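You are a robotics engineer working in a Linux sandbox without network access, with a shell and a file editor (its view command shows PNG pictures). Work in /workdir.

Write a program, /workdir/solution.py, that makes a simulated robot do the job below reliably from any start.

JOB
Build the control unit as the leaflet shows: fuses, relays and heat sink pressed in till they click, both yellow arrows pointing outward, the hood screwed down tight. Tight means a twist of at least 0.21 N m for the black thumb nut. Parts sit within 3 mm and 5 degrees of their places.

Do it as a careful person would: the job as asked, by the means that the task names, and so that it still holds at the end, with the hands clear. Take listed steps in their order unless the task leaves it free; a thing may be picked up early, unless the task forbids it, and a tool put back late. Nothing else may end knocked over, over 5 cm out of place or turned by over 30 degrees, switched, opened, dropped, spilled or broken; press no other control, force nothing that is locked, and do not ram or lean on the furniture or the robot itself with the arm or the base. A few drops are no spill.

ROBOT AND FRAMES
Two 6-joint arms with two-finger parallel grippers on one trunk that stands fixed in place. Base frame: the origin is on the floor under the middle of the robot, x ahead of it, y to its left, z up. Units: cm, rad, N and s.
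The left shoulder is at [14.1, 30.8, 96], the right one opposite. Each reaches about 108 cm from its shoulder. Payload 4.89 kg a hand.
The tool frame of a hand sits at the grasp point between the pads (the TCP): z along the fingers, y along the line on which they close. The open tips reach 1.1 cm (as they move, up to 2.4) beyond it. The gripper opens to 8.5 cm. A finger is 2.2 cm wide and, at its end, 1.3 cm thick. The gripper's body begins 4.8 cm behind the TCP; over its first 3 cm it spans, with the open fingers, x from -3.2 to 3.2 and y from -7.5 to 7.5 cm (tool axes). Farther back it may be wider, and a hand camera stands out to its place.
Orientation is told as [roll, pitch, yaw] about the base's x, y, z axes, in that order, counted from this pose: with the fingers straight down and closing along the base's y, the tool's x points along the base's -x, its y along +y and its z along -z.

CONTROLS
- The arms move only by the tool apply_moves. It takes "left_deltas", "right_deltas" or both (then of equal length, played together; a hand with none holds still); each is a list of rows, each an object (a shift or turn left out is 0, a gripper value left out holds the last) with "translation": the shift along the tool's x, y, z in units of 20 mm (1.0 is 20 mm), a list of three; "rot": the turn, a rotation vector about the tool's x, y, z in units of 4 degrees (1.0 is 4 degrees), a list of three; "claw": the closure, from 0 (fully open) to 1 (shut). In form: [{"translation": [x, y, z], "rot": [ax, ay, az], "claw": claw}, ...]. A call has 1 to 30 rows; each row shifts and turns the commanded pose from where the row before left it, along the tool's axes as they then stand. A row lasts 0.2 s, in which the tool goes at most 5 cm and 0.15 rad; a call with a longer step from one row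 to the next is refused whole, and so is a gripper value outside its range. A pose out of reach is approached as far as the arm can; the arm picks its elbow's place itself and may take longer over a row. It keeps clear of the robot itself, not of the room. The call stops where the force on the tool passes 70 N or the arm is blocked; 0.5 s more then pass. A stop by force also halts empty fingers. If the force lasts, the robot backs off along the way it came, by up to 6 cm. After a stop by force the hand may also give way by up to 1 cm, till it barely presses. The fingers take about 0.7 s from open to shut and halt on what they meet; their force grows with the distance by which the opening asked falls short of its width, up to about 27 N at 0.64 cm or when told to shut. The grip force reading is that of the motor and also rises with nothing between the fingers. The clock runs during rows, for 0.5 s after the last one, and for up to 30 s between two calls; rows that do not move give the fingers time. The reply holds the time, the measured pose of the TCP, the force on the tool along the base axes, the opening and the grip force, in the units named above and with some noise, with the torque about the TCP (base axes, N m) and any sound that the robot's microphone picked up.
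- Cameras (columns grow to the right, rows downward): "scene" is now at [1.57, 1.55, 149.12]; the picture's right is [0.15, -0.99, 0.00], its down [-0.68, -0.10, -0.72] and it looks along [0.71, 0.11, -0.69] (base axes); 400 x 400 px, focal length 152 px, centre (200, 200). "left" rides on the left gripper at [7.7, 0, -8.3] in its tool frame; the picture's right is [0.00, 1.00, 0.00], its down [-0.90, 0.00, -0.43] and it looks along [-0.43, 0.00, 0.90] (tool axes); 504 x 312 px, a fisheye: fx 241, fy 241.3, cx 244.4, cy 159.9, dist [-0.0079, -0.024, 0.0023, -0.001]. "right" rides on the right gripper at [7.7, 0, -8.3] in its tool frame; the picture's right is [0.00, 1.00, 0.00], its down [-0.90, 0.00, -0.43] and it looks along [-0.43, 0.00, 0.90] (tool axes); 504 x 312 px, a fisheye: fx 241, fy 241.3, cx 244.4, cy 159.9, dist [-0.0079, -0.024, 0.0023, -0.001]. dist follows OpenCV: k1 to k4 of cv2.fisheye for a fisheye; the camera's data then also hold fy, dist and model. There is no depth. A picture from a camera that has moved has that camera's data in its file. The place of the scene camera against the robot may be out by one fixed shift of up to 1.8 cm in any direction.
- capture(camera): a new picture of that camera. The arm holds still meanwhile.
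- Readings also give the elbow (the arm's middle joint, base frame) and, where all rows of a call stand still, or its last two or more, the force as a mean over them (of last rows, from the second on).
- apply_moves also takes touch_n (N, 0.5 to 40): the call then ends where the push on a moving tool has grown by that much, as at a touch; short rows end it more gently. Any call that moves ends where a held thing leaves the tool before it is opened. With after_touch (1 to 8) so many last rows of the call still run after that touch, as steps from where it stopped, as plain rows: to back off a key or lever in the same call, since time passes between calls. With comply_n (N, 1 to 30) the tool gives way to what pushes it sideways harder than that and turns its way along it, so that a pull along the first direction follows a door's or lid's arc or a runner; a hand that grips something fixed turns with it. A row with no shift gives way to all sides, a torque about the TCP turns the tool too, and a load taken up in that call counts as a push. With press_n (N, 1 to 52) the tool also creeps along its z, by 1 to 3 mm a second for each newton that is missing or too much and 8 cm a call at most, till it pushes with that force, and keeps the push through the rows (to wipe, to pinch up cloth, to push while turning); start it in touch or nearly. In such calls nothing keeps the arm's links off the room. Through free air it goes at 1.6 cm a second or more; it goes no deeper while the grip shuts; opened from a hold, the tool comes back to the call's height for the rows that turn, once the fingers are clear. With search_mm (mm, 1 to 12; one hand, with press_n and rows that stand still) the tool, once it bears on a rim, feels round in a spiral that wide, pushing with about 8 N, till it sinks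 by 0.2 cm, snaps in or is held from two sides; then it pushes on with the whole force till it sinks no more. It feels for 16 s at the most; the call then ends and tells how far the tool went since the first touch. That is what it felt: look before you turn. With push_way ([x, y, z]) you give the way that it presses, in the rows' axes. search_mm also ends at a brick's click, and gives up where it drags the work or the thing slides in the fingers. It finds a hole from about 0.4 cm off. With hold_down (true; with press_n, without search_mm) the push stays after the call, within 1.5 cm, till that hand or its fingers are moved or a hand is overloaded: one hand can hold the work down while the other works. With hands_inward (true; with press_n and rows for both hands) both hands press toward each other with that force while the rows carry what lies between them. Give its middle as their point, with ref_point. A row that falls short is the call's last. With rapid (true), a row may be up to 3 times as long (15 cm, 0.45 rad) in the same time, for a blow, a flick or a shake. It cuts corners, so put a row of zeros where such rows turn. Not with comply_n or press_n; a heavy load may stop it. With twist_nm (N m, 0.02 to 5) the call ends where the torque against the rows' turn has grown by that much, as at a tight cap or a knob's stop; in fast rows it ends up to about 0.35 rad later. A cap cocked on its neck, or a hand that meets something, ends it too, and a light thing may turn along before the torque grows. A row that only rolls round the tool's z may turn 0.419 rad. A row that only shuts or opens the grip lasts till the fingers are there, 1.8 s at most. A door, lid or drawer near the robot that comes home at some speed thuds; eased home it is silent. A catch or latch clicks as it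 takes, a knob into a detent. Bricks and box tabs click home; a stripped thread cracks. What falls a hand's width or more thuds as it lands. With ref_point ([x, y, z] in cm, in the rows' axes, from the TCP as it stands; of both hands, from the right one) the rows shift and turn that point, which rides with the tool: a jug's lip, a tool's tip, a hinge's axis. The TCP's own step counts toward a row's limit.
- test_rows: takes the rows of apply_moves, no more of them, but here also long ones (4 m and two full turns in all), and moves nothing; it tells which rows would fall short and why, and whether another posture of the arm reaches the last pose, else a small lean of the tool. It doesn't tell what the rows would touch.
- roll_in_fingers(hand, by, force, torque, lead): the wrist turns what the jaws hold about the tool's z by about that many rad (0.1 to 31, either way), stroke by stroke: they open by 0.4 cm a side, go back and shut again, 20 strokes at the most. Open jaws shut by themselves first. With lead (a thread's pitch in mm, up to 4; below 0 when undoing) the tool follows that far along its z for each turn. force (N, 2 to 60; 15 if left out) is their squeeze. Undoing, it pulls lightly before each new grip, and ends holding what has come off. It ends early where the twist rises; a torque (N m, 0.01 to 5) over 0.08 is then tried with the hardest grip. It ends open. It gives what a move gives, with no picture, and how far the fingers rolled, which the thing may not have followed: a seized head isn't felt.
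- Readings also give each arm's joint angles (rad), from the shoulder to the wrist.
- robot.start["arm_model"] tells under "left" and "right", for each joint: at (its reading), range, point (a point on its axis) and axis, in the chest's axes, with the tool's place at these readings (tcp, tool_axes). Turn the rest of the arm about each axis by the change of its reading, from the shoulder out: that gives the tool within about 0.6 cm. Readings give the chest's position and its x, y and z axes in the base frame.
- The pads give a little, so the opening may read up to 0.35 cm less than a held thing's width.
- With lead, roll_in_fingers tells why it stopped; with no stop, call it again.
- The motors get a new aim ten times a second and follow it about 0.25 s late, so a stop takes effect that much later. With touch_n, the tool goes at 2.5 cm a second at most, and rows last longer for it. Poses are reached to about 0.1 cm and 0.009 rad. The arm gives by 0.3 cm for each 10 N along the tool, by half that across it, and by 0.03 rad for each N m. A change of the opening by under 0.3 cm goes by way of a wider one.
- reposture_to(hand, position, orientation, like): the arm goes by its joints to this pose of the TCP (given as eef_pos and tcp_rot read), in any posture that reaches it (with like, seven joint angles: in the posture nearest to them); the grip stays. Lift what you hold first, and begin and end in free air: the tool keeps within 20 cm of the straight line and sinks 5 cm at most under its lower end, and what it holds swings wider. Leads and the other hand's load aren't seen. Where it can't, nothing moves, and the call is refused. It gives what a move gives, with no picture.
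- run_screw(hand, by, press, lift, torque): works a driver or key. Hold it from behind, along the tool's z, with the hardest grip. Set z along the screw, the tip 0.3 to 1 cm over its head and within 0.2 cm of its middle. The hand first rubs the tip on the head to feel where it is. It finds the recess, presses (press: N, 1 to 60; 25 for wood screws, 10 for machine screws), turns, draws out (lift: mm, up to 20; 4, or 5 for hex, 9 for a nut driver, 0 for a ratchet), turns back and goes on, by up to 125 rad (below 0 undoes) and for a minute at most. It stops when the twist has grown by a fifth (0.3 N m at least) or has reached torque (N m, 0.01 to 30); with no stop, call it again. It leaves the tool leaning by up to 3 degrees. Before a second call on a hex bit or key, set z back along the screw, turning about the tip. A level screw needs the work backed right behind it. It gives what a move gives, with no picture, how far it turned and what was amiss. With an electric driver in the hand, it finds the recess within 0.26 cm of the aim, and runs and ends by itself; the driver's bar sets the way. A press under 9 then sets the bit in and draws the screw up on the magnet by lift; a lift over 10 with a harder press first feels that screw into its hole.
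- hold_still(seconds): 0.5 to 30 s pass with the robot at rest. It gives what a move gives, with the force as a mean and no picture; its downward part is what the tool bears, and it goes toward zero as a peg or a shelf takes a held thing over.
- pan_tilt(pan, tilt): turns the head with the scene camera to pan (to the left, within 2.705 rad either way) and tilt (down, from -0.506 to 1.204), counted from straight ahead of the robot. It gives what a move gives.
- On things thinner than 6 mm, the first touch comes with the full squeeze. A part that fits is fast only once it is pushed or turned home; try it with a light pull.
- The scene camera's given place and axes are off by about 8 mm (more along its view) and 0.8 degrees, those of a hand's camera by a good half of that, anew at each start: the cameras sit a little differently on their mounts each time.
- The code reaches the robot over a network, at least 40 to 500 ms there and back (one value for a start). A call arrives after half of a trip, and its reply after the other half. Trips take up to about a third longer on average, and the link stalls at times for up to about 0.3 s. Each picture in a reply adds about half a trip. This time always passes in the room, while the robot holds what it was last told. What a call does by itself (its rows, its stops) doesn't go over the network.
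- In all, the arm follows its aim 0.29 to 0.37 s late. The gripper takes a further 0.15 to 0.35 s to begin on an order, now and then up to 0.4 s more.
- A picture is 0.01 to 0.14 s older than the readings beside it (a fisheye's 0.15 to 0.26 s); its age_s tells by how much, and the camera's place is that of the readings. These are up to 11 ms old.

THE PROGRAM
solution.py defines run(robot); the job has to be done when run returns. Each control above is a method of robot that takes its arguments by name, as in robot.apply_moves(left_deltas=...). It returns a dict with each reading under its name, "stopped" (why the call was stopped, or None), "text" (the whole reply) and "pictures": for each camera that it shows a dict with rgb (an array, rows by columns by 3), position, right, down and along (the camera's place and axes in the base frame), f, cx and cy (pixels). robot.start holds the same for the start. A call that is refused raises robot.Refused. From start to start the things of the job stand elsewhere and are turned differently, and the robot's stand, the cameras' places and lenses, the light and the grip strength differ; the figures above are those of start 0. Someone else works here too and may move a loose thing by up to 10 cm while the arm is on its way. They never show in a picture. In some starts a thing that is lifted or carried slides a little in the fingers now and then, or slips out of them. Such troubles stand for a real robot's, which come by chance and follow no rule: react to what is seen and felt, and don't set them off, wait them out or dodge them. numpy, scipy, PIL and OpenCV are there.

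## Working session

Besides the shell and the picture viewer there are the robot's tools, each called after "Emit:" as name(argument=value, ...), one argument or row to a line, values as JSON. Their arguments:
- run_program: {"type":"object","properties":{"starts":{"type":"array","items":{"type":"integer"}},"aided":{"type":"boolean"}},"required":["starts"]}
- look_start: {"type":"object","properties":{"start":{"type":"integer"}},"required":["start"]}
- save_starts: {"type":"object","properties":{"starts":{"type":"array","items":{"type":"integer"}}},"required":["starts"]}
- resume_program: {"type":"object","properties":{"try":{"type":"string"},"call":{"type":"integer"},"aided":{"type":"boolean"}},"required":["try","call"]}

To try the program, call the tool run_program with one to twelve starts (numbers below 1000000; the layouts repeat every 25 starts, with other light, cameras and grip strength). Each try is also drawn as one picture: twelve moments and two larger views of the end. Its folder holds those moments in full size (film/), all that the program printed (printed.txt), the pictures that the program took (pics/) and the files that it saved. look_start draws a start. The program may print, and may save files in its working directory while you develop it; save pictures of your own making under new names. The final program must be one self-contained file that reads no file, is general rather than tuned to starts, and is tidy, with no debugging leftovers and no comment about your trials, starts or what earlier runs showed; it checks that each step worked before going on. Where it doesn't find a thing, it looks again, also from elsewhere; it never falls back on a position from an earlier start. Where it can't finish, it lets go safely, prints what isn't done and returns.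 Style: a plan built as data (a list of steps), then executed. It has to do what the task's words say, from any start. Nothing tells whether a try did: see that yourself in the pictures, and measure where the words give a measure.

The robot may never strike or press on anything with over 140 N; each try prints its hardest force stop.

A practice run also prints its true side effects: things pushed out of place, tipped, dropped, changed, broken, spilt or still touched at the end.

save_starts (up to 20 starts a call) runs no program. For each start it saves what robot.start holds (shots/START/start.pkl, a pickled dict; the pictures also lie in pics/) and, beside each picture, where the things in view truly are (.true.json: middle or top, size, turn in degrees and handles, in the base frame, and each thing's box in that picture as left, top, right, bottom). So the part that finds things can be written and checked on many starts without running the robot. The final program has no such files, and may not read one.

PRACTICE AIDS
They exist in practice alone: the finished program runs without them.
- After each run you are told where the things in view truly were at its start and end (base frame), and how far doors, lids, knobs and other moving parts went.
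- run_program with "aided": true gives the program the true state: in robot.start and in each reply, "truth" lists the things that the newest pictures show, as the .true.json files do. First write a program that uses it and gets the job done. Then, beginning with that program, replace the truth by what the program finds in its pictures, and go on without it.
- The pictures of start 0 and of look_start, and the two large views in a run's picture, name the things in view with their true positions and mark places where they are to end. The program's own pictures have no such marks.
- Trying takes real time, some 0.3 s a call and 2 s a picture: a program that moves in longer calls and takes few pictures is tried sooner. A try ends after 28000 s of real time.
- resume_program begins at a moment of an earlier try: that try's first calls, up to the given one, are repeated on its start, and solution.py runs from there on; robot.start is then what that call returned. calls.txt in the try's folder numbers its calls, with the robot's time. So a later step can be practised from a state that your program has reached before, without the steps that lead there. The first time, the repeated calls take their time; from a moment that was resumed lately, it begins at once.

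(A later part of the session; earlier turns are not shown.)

Emit:
run_program(
  starts=[155,157,159,161,163,166,165,172],
  aided=true,
)

```text
start 155: the program ran to its end; ended at 1089 s after 396 calls; force stops 0; side effects: none; picture: runs/029_start155/film.png
truly, at the start (base frame, cm): control board middle [73.3, 54.6, 75.4], turned -167.0 degrees; white spacer middle [70.2, 3.0, 74.6], turned 164.0 degrees; white spacer middle [83.6, 47.4, 74.6], turned -149.0 degrees; cooling fan middle [70.5, -22.1, 76.5], turned -46.0 degrees; mains inlet middle [90.2, -15.6, 75.6], turned 91.0 degrees; clear hood middle [93.9, 3.2, 78.7], turned 86.0 degrees; cartridge fuse middle [87.8, 41.4, 75.3], turned -92.0 degrees; cartridge fuse middle [92.6, 41.2, 75.3], turned -92.0 degrees; plug-in relay middle [81.2, 40.5, 75.2], turned -88.0 degrees; plug-in relay middle [66.8, 43.3, 75.2], turned -99.0 degrees; heat sink middle [91.4, 55.0, 75.2], turned -2.0 degrees; black thumb nut middle [67.2, -12.8, 74.9], turned 35.0 degrees; black thumb nut middle [74.4, -0.1, 74.9], turned -78.0 degrees; steel chassis middle [74.7, 21.0, 77.9], turned -90.0 degrees
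truly, at the end (base frame, cm): control board middle [74.8, 21.1, 77.3], turned -90.0 degrees; cooling fan middle [70.5, -22.1, 76.5], turned -46.0 degrees; clear hood middle [87.8, -0.2, 78.7], turned 88.0 degrees; cartridge fuse middle [74.2, 17.4, 76.9], turned 90.0 degrees; cartridge fuse middle [71.7, 17.4, 76.9], turned 90.0 degrees; plug-in relay middle [81.2, 40.5, 75.2], turned -88.0 degrees; plug-in relay middle [66.8, 43.3, 75.2], turned -99.0 degrees; black thumb nut middle [67.2, -12.8, 74.9], turned 35.0 degrees; black thumb nut middle [74.4, -0.1, 74.9], turned -78.0 degrees; steel chassis middle [74.7, 21.0, 77.9], turned -90.0 degrees; fuse rest middle [90.3, 41.3, 74.6], turned -93.0 degrees; blue power relay middle [69.0, -66.6, 76.7], turned 180.0 degrees; leaflet middle [116.4, 13.2, 87.3], turned -91.0 degrees
{'stop': 7, 'drops': {'at': [None, (1.05, 0.9, 90)]}} missed-hood |spa TROUBLE(spacer has slipped out) fell [3.  0.9 1.3] tilt 90 EXAM(0.21/1.6/0.00) EXAM(0.26/1.6/0.00) SLID0.90 down EXAM(0.38/1.6/0.00) RIGHT-0.91 down EXAM(0.42/0.0/0.00) t0.05 |spa t2.14 p2.12 p2.10 probe t2.18 p2.07 p0.09 |spa t0.06 |spa t0.08 |boa SLID0.75 t0.22 |fus EXAM() EXAM(0.17/0.0/0.00) G(w1.0 o-0.5 l-0.3 c0.96) t0.35 p0.20 snap p-0.09 |fus G(w1.0 o0.5 l-0.3 c0.96) TROUBLE(DROP fuse) fell [1.1 1.3 2.9] tilt 47 EXAM(0.28/0.0/0.17) G(w1.0 o1.3 l0.2 c0.46) down EXAM(0.31/0.0/0.00) G(w1.0 o0.5 l-0.3 c0.99) t0.41 p0.24 snap p-0.09 |sin
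real 1001 s, cpu 235 s, calls 395, pictures 135, clock 1089.1

start 157: the program ran to its end; ended at 695 s after 285 calls; force stops 0; side effects: none; picture: runs/029_start157/film.png
truly, at the start (base frame, cm): control board middle [73.9, 45.8, 75.4], turned 48.0 degrees; white spacer middle [60.5, 37.8, 74.6], turned 14.0 degrees; white spacer middle [61.7, 17.5, 74.6], turned -36.0 degrees; cooling fan middle [66.5, -9.9, 76.5], turned 135.0 degrees; mains inlet middle [91.7, 22.8, 75.6], turned -56.0 degrees; clear hood middle [90.2, -12.3, 78.7], turned 170.0 degrees; cartridge fuse middle [88.7, 33.3, 75.3], turned -109.0 degrees; cartridge fuse middle [93.3, 31.7, 75.3], turned -109.0 degrees; plug-in relay middle [102.2, 50.2, 75.2], turned 142.0 degrees; plug-in relay middle [81.1, 62.4, 75.2], turned -89.0 degrees; heat sink middle [91.3, 52.4, 75.2], turned 112.0 degrees; black thumb nut middle [67.0, -26.8, 74.9], turned -152.0 degrees; black thumb nut middle [66.3, 0.8, 74.9], turned -127.0 degrees; steel chassis middle [74.7, 21.0, 77.9], turned -90.0 degrees
truly, at the end (base frame, cm): control board middle [74.7, 21.0, 77.3], turned -90.0 degrees; white spacer middle [78.7, 15.0, 75.3], turned -61.0 degrees; white spacer middle [70.7, 15.0, 75.3], turned 50.0 degrees; cooling fan middle [66.5, -9.9, 76.5], turned 135.0 degrees; mains inlet middle [91.7, 22.8, 75.6], turned -56.0 degrees; clear hood middle [90.2, -12.3, 78.7], turned 170.0 degrees; cartridge fuse middle [74.2, 17.3, 77.0], turned 90.0 degrees; cartridge fuse middle [71.7, 17.5, 76.9], turned -90.0 degrees; plug-in relay middle [102.2, 50.2, 75.2], turned 142.0 degrees; plug-in relay middle [81.1, 62.4, 75.2], turned -89.0 degrees; heat sink middle [91.3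, 52.4, 75.2], turned 112.0 degrees; black thumb nut middle [67.0, -26.8, 74.9], turned -152.0 degrees; black thumb nut middle [66.3, 0.8, 74.9], turned -127.0 degrees; steel chassis middle [74.7, 21.0, 77.9], turned -90.0 degrees; fuse rest middle [90.9, 32.5, 74.6], turned -109.0 degrees; blue power relay middle [69.0, -66.6, 76.7], turned 180.0 degrees
{'stop': 7, 'drops': {'at': [None, (1.05, 1.3, 90)]}} |spa t0.07 |spa down t0.07 |spa t0.08 |spa down t0.05 |boa t0.12 |fus G(w1.0 o0.5 l-0.3 c0.96) t0.33 snap p-0.04 |fus G(w1.0 o0.5 l-0.3 c0.96) TROUBLE(DROP fuse) fell [1.  1.4 2.9] tilt 50 EXAM(0.29/0.0/0.22) G(w1.0 o1.3 l0.2 c0.51) down EXAM(0.33/0.0/0.00) G(w1.0 o-0.5 l0.3 c0.99) t0.35 p0.02 p-0.04 snap p-0.19 |sin
real 740 s, cpu 133 s, calls 284, pictures 92, clock 694.5

start 159: the program ran to its end; ended at 602 s after 244 calls; force stops 0; side effects: none; picture: runs/029_start159/film.png
truly, at the start (base frame, cm): control board middle [59.5, -14.8, 75.4], turned 130.0 degrees; white spacer middle [72.2, -16.9, 74.6], turned -103.0 degrees; white spacer middle [72.9, -38.8, 74.6], turned 43.0 degrees; white spacer middle [84.7, -52.2, 74.6], turned 21.0 degrees; cooling fan middle [100.7, -51.7, 76.5], turned 132.0 degrees; mains inlet middle [92.1, -42.3, 75.6], turned 152.0 degrees; clear hood middle [110.4, -35.6, 78.7], turned -38.0 degrees; cartridge fuse middle [87.1, -11.9, 75.3], turned -41.0 degrees; cartridge fuse middle [90.2, -8.3, 75.3], turned -41.0 degrees; plug-in relay middle [73.7, -3.3, 75.2], turned 90.0 degrees; plug-in relay middle [50.4, 1.0, 75.2], turned -145.0 degrees; heat sink middle [70.7, -7.7, 75.2], turned -22.0 degrees; black thumb nut middle [81.9, -46.6, 74.9], turned -117.0 degrees; black thumb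 nut middle [107.7, -59.2, 74.9], turned 68.0 degrees; steel chassis middle [80.4, -31.3, 77.9], turned -45.0 degrees; fuse rest middle [88.6, -10.2, 74.6], turned -41.0 degrees
truly, at the end (base frame, cm): control board middle [80.4, -31.3, 77.3], turned -45.0 degrees; white spacer middle [87.5, -32.8, 75.3], turned 170.0 degrees; white spacer middle [79.0, -24.3, 75.3], turned -118.0 degrees; white spacer middle [73.4, -30.0, 75.3], turned 44.0 degrees; mains inlet middle [92.1, -42.3, 75.6], turned 152.0 degrees; clear hood middle [110.4, -35.6, 78.7], turned -38.0 degrees; cartridge fuse middle [82.7, -34.2, 76.9], turned -45.0 degrees; cartridge fuse middle [80.9, -35.9, 76.9], turned -45.0 degrees; plug-in relay middle [73.7, -3.3, 75.2], turned 90.0 degrees; plug-in relay middle [50.4, 1.0, 75.2], turned -145.0 degrees; heat sink middle [70.7, -7.7, 75.2], turned -22.0 degrees; black thumb nut middle [81.9, -46.6, 74.9], turned -117.0 degrees; steel chassis middle [80.4, -31.3, 77.9], turned -45.0 degrees; fuse rest middle [88.6, -10.2, 74.6], turned -41.0 degrees; leaflet middle [110.5, -2.6, 87.3], turned -44.0 degrees
{'stop': 7, 'drops': {'at': [None, (1.05, 0.9, 90)]}} |spa t0.04 |spa t0.04 |spa down t0.07 |spa t0.07 |boa t0.11 |fus G(w1.0 o0.5 l-0.3 c0.97) t0.36 p0.23 snap p-0.08 |fus G(w1.0 o-0.5 l0.3 c0.96) TROUBLE(DROP fuse) fell [0.9 1.3 2.8] tilt 56 EXAM(0.33/0.0/0.06) G(w1.0 o1.5 l0.0 c0.11) down G(w1.0 o0.5 l-0.3 c0.97) t0.39 p0.28 snap p-0.06 |sin
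real 673 s, cpu 128 s, calls 243, pictures 76, clock 601.7

start 161: the program ran to its end; ended at 605 s after 286 calls; force stops 0; side effects: none; picture: runs/029_start161/film.png
truly, at the start (base frame, cm): control board middle [49.2, -21.4, 75.4], turned -42.0 degrees; white spacer middle [54.9, -10.0, 74.6], turned 77.0 degrees; cooling fan middle [107.4, -63.7, 76.5], turned -90.0 degrees; mains inlet middle [93.3, -56.1, 75.6], turned 89.0 degrees; clear hood middle [108.2, -41.5, 78.7], turned 134.0 degrees; cartridge fuse middle [74.3, -20.4, 75.3], turned -44.0 degrees; cartridge fuse middle [77.7, -16.9, 75.3], turned -44.0 degrees; plug-in relay middle [62.8, -10.5, 75.2], turned -88.0 degrees; heat sink middle [61.3, -25.3, 75.2], turned 37.0 degrees; black thumb nut middle [67.2, -46.6, 74.9], turned 27.0 degrees; black thumb nut middle [91.5, -30.9, 74.9], turned 168.0 degrees; steel chassis middle [73.3, -38.4, 77.9], turned -45.0 degrees; fuse rest middle [76.0, -18.7, 74.6], turned -44.0 degrees
truly, at the end (base frame, cm): control board middle [73.3, -38.5, 77.3], turned -46.0 degrees; white spacer middle [66.3, -36.9, 75.3], turned 53.0 degrees; white spacer middle [72.0, -31.4, 75.3], turned 152.0 degrees; white spacer middle [80.4, -39.9, 75.3], turned 87.0 degrees; white spacer middle [74.7, -45.5, 75.3], turned -23.0 degrees; clear hood middle [108.2, -41.5, 78.7], turned 134.0 degrees; cartridge fuse middle [75.4, -41.4, 77.0], turned -46.0 degrees; cartridge fuse middle [73.6, -43.1, 77.0], turned -46.0 degrees; plug-in relay middle [62.8, -10.5, 75.2], turned -88.0 degrees; plug-in relay middle [89.1, -21.0, 75.2], turned -31.0 degrees; heat sink middle [61.3, -25.3, 75.2], turned 37.0 degrees; black thumb nut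 middle [67.2, -46.6, 74.9], turned 27.0 degrees; black thumb nut middle [91.5, -30.9, 74.9], turned 168.0 degrees; steel chassis middle [73.3, -38.4, 77.9], turned -46.0 degrees; fuse rest middle [75.9, -18.7, 74.6], turned -44.0 degrees; leaflet middle [101.6, -7.9, 87.3], turned -48.0 degrees
{'stop': 7, 'drops': {'at': [None, (-2.35, 0.4, 90)]}} |spa t2.10 p2.07 p1.07 probe t0.06 |spa down t2.07 p0.35 p0.05 |spa t2.06 p0.07 |spa t0.07 |boa t1.04 p0.11 |fus G(w1.0 o0.5 l-0.3 c0.97) t0.32 snap p-0.02 |fus G(w1.0 o0.5 l-0.3 c0.97) TROUBLE(DROP fuse) fell [-2.5  0.7  2.5] tilt 23 EXAM(0.32/0.0/0.00) G(w3.8 o-0.0 l0.2 c0.47) down G(w1.0 o0.5 l-0.3 c0.98) t0.47 p0.42 p0.33 probe t0.50 p0.32 p0.02 snap p-0.22 |sin
real 676 s, cpu 116 s, calls 285, pictures 90, clock 604.8

start 163: the program ran to its end; ended at 676 s after 277 calls; force stops 0; side effects: none; picture: runs/029_start163/film.png
truly, at the start (base frame, cm): control board middle [72.6, 51.4, 75.4], turned 81.0 degrees; white spacer middle [94.3, 63.3, 74.6], turned -119.0 degrees; white spacer middle [81.4, 38.1, 74.6], turned 70.0 degrees; cooling fan middle [66.2, -15.7, 76.5], turned 132.0 degrees; mains inlet middle [82.4, 5.3, 75.6], turned 120.0 degrees; clear hood middle [82.8, -18.4, 78.7], turned 87.0 degrees; cartridge fuse middle [91.5, 41.8, 75.3], turned -95.0 degrees; cartridge fuse middle [96.3, 41.4, 75.3], turned -95.0 degrees; plug-in relay middle [84.1, 56.6, 75.2], turned -33.0 degrees; plug-in relay middle [88.3, 65.9, 75.2], turned -37.0 degrees; heat sink middle [91.7, 50.4, 75.2], turned -87.0 degrees; black thumb nut middle [72.9, 1.6, 74.9], turned -172.0 degrees; black thumb nut middle [72.5, -4.2, 74.9], turned -7.0 degrees; steel chassis middle [74.7, 21.0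, 77.9], turned -90.0 degrees
truly, at the end (base frame, cm): control board middle [74.8, 20.9, 77.3], turned -90.0 degrees; cooling fan middle [66.2, -15.7, 76.5], turned 132.0 degrees; mains inlet middle [82.4, 5.3, 75.6], turned 120.0 degrees; clear hood middle [82.8, -18.4, 78.7], turned 87.0 degrees; cartridge fuse middle [74.3, 17.2, 76.9], turned 90.0 degrees; cartridge fuse middle [71.8, 17.2, 76.9], turned -90.0 degrees; plug-in relay middle [84.1, 56.6, 75.2], turned -33.0 degrees; plug-in relay middle [88.3, 65.9, 75.2], turned -37.0 degrees; heat sink middle [91.7, 50.4, 75.2], turned -87.0 degrees; black thumb nut middle [72.9, 1.6, 74.9], turned -172.0 degrees; black thumb nut middle [72.5, -4.2, 74.9], turned -7.0 degrees; steel chassis middle [74.7, 21.0, 77.9], turned -90.0 degrees; fuse rest middle [93.9, 41.6, 74.6], turned -95.0 degrees; leaflet middle [116.2, 22.4, 87.3], turned -93.0 degrees; blue power relay middle [69.0, -66.6, 76.7], turned 180.0 degrees
{'stop': 7, 'drops': {'at': [None, (-0.8, 2.2, 0)]}} |spa t0.09 |spa t0.06 |spa down t0.60 p0.06 |spa t0.11 |boa SLID0.45 t0.28 |fus G(w1.0 o0.5 l-0.3 c0.96) t0.40 p0.13 p-0.02 snap p-0.14 |fus G(w1.0 o0.5 l0.3 c0.95) TROUBLE(DROP fuse) fell [-0.7  3.9  2.6] tilt 151 EXAM(0.40/0.0/0.00) G(w3.8 o0.0 l-0.2 c0.48) down G(w1.0 o0.5 l-0.3 c0.75) t0.40 p0.25 p-0.01 snap p-0.14 |sin
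real 735 s, cpu 142 s, calls 276, pictures 87, clock 676.1

start 166: the program ran to its end; ended at 1075 s after 311 calls; force stops 0; side effects: none; picture: runs/029_start166/film.png
truly, at the start (base frame, cm): control board middle [45.7, -18.3, 75.4], turned 108.0 degrees; white spacer middle [74.9, -53.0, 74.6], turned -170.0 degrees; white spacer middle [61.5, -17.0, 74.6], turned -69.0 degrees; white spacer middle [82.8, -55.9, 74.6], turned 161.0 degrees; cooling fan middle [85.5, -67.2, 76.5], turned -12.0 degrees; mains inlet middle [91.5, -65.4, 75.6], turned 48.0 degrees; clear hood middle [104.6, -42.9, 78.7], turned 128.0 degrees; cartridge fuse middle [69.7, -11.9, 75.3], turned -46.0 degrees; cartridge fuse middle [73.1, -8.6, 75.3], turned -46.0 degrees; plug-in relay middle [62.5, -22.7, 75.2], turned -9.0 degrees; plug-in relay middle [58.8, 1.4, 75.2], turned 14.0 degrees; heat sink middle [79.7, -29.8, 75.2], turned -59.0 degrees; black thumb nut middle [89.1, -33.3, 74.9], turned -130.0 degrees; black thumb nut middle [102.9, -66.9, 74.9], turned 138.0 degrees; fuse rest middle [71.3, -10.3, 74.6], turned -46.0 degrees; steel chassis middle [73.3, -38.4, 77.9], turned -45.0 degrees
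truly, at the end (base frame, cm): control board middle [73.2, -38.0, 77.3], turned -47.0 degrees; white spacer middle [66.1, -36.3, 75.3], turned 157.0 degrees; white spacer middle [80.2, -39.7, 75.3], turned 15.0 degrees; white spacer middle [72.0, -31.0, 75.3], turned -85.0 degrees; cooling fan middle [85.5, -67.2, 76.5], turned -12.0 degrees; mains inlet middle [91.5, -65.4, 75.6], turned 48.0 degrees; clear hood middle [104.6, -42.9, 78.7], turned 128.0 degrees; cartridge fuse middle [75.3, -41.0, 76.9], turned -47.0 degrees; cartridge fuse middle [71.5, -39.1, 76.6], turned -42.0 degrees; plug-in relay middle [62.5, -22.7, 75.2], turned -9.0 degrees; plug-in relay middle [58.8, 1.4, 75.2], turned 14.0 degrees; heat sink middle [79.7, -29.8, 75.2], turned -59.0 degrees; black thumb nut middle [89.1, -33.3, 74.9], turned -130.0 degrees; black thumb nut middle [102.9, -66.9, 74.9], turned 138.0 degrees
Stopped: the fuse is out of reach.
Not fitted: fuse, sink, relay, relay, inlet, fan, hood, nut, nut.
{'stop': 7, 'drops': {'at': [None, (-0.5, -2.2, 0)]}} |spa t0.07 |spa t0.07 |spa t2.08 p0.09 |spa t0.07 |boa t0.87 p0.04 |fus G(w1.0 o0.5 l-0.3 c0.97) t0.30 p0.22 snap p-0.08 |fus G(w1.0 o0.5 l-0.3 c0.97) TROUBLE(DROP fuse) fell [-0.3 -2.   2.5] tilt 23 EXAM(0.38/0.0/0.00) G(w3.8 o-0.0 l0.5 c0.07) TROUBLE(fingers did not close on fuse) EXAM(0.41/0.0/0.00) G(w3.8 o-0.0 l-0.5 c0.04) TROUBLE(fingers did not close on fuse) EXAM(0.38/0.0/0.00) TROUBLE(fuse is out of reach) EXAM(0.32/0.0/0.00) TROUBLE(fuse is out of reach) EXAM(0.30/0.0/0.00) TROUBLE(fuse is out of reach) EXAM(0.27/0.0/0.00) TROUBLE(fuse is out of reach) EXAM(0.30/0.0/0.00) TROUBLE(fuse is out of reach)
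real 1273 s, cpu 534 s, calls 310, pictures 107, clock 1075.0

start 165: the program ran to its end; ended at 682 s after 250 calls; force stops 0; side effects: none; picture: runs/029_start165/film.png
truly, at the start (base frame, cm): control board middle [68.7, 44.6, 75.4], turned -93.0 degrees; white spacer middle [84.5, 52.6, 74.6], turned -176.0 degrees; cooling fan middle [72.9, -13.2, 76.5], turned -134.0 degrees; mains inlet middle [73.8, -26.7, 75.6], turned 134.0 degrees; clear hood middle [98.7, -7.6, 78.7], turned -116.0 degrees; cartridge fuse middle [88.9, 41.0, 75.3], turned -90.0 degrees; cartridge fuse middle [93.7, 41.0, 75.3], turned -90.0 degrees; plug-in relay middle [76.6, 56.4, 75.2], turned 137.0 degrees; plug-in relay middle [90.3, 62.3, 75.2], turned 91.0 degrees; heat sink middle [80.7, 46.4, 75.2], turned -179.0 degrees; black thumb nut middle [71.8, -0.9, 74.9], turned -152.0 degrees; black thumb nut middle [76.8, -2.7, 74.9], turned -99.0 degrees; steel chassis middle [74.7, 21.0, 77.9], turned -90.0 degrees
truly, at the end (base frame, cm): control board middle [74.8, 20.9, 77.3], turned -90.0 degrees; cooling fan middle [72.9, -13.2, 76.5], turned -134.0 degrees; mains inlet middle [73.8, -26.7, 75.6], turned 134.0 degrees; clear hood middle [98.7, -7.6, 78.7], turned -116.0 degrees; cartridge fuse middle [74.3, 17.2, 76.9], turned 90.0 degrees; cartridge fuse middle [71.8, 17.2, 76.9], turned -90.0 degrees; plug-in relay middle [76.6, 56.4, 75.2], turned 137.0 degrees; plug-in relay middle [90.3, 62.3, 75.2], turned 91.0 degrees; heat sink middle [80.7, 46.4, 75.2], turned -179.0 degrees; black thumb nut middle [71.8, -0.9, 74.9], turned -152.0 degrees; black thumb nut middle [76.8, -2.7, 74.9], turned -99.0 degrees; steel chassis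 middle [74.7, 21.0, 77.9], turned -90.0 degrees; fuse rest middle [91.2, 41.0, 74.6], turned -90.0 degrees; blue power relay middle [69.0, -66.6, 76.7], turned 180.0 degrees
{'stop': 7, 'drops': {'at': [None, (-0.8, 2.8, 170)]}} |spa t0.07 |spa t0.07 |spa t0.04 |spa t0.05 |boa t0.09 |fus G(w1.0 o0.5 l-0.3 c0.96) t0.37 p0.23 snap p-0.19 |fus G(w1.0 o-0.5 l-0.3 c0.96) TROUBLE(DROP fuse) fell [-0.4  3.1  2.6] tilt 3 EXAM(0.32/0.0/0.00) G(w3.8 o-0.0 l-0.2 c0.48) down G(w1.0 o0.5 l-0.3 c0.84) t0.40 p0.15 snap p-0.19 |sin
real 696 s, cpu 124 s, calls 249, pictures 81, clock 681.9

start 172: the program ran to its end; ended at 1584 s after 516 calls; force stops 0; side effects: none; picture: runs/029_start172/film.png
truly, at the start (base frame, cm): control board middle [71.7, 56.2, 75.4], turned -17.0 degrees; white spacer middle [65.0, 29.6, 74.6], turned 179.0 degrees; cooling fan middle [71.2, -6.4, 76.5], turned 176.0 degrees; mains inlet middle [77.4, -15.5, 75.6], turned -7.0 degrees; clear hood middle [93.0, -12.1, 78.7], turned 99.0 degrees; cartridge fuse middle [87.7, 46.7, 75.3], turned -89.0 degrees; cartridge fuse middle [92.5, 46.8, 75.3], turned -89.0 degrees; plug-in relay middle [88.2, 24.7, 75.2], turned -13.0 degrees; plug-in relay middle [76.5, 44.0, 75.2], turned 155.0 degrees; heat sink middle [85.5, 61.3, 75.2], turned 144.0 degrees; black thumb nut middle [72.2, 0.3, 74.9], turned 90.0 degrees; black thumb nut middle [74.9, -25.7, 74.9], turned 179.0 degrees; steel chassis middle [74.7, 21.0, 77.9], turned -90.0 degrees
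truly, at the end (base frame, cm): control board middle [74.7, 21.0, 77.3], turned -89.0 degrees; cooling fan middle [74.7, 30.8, 77.2], turned -90.0 degrees; mains inlet middle [74.7, 11.4, 76.3], turned -89.0 degrees; clear hood middle [74.8, 20.9, 79.4], turned 90.0 degrees; cartridge fuse middle [74.3, 17.4, 77.0], turned 91.0 degrees; cartridge fuse middle [71.8, 17.3, 77.0], turned 91.0 degrees; plug-in relay middle [76.7, 26.0, 77.3], turned -89.0 degrees; plug-in relay middle [72.7, 25.9, 77.3], turned 91.0 degrees; heat sink middle [77.7, 17.7, 77.3], turned 91.0 degrees; black thumb nut middle [70.3, 29.8, 81.4], turned 74.0 degrees; black thumb nut middle [79.2, 12.2, 81.4], turned 177.0 degrees; blue power relay middle [69.0, -66.6, 76.7], turned 180.0 degrees
The control unit is built.
|spa t0.03 |spa TROUBLE(spacer is not where it was) EXAM(0.39/0.0/0.00) t0.06 |spa down t0.07 |spa down t2.14 p0.16 |boa SLID0.60 t0.80 p0.13 |fus G(w1.0 o-0.5 l-0.3 c0.96) t0.36 p0.24 snap p-0.08 |fus G(w1.0 o-0.5 l-0.3 c0.96) t0.36 p0.22 snap p-0.09 |sin EXAM(0.29/0.0/0.00) t0.41 snap p0.06 |rel snap t0.11 |rel snap t0.34 |inl down TROUBLE(inlet has slipped out) fell [35.5  0.8  1.6] tilt 0 EXAM(0.64/0.0/0.00) t0.10 |fan t0.09 |hoo t0.22 |nut t1.24 p0.68 r37.9 |nut down t0.70 r37.9
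real 1338 s, cpu 160 s, calls 516, pictures 155, clock 1584.0
```

```bash
cd /workdir && python build.py final && cp solution.py old/final_030.py && rm -rf old/src_030 && cp -r src old/src_030 && grep -nE '#D|#F|brag|tag\(|exp\.txt|open\(|truth|imwrite|\.save\(' solution.py; wc solution.py; awk 'length>120' solution.py | wc -l; python -m py_compile solution.py && diff old/final_028.py solution.py
```

```text
1975 lines
 1975 12064 98364 solution.py
68
1320,1324c1320,1328
<     shifts = [(aside, 0, -up) for up in (0, 0.2) for aside in (0, 0.8, -0.8)] if cramped else [(0, 0, 0)]
<     bar = frame((0, 0, HANDLE_HEIGHT if kind == "hood" else 0))
<     found = [Grasp(bar @ nudge((0, 0, 0, roll, 0, 0)) @ inv(bar) @ tool_at(put(frame(tips, hand_axes(yaw)), shift), yaw, lean, width), width, lean)
<              for side, width in zip((0, QUARTER), widths) if width
<              for shift, yaw, roll, lean in itertools.product(shifts, np.add(turns, side), rolls, leans)]
---
>     asides, ups = ((0, 0.8, -0.8), (0, 0.2)) if cramped else ((0,), (0,))
>     sides = [(side, width, asides) for side, width in zip((0, QUARTER), widths) if width]
>     if kind == "fuse" and cramped:
>         sides += [(0, widths[0], (1.5, -1.5)), (QUARTER, 2 * SHAPES[kind].extent[0], asides)]        # by one cap, or end to end
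>     bar, found = frame((0, 0, HANDLE_HEIGHT if kind == "hood" else 0)), []
>     for side, width, shifts in sides:
>         for up, aside, yaw, roll, lean in itertools.product(ups, shifts, np.add(turns, side), rolls, leans):
>             tool = tool_at(put(frame(tips, hand_axes(yaw)), (aside, 0, -up)), yaw, lean, width)
>             found.append(Grasp(bar @ nudge((0, 0, 0, roll, 0, 0)) @ inv(bar) @ tool, width, lean))
```

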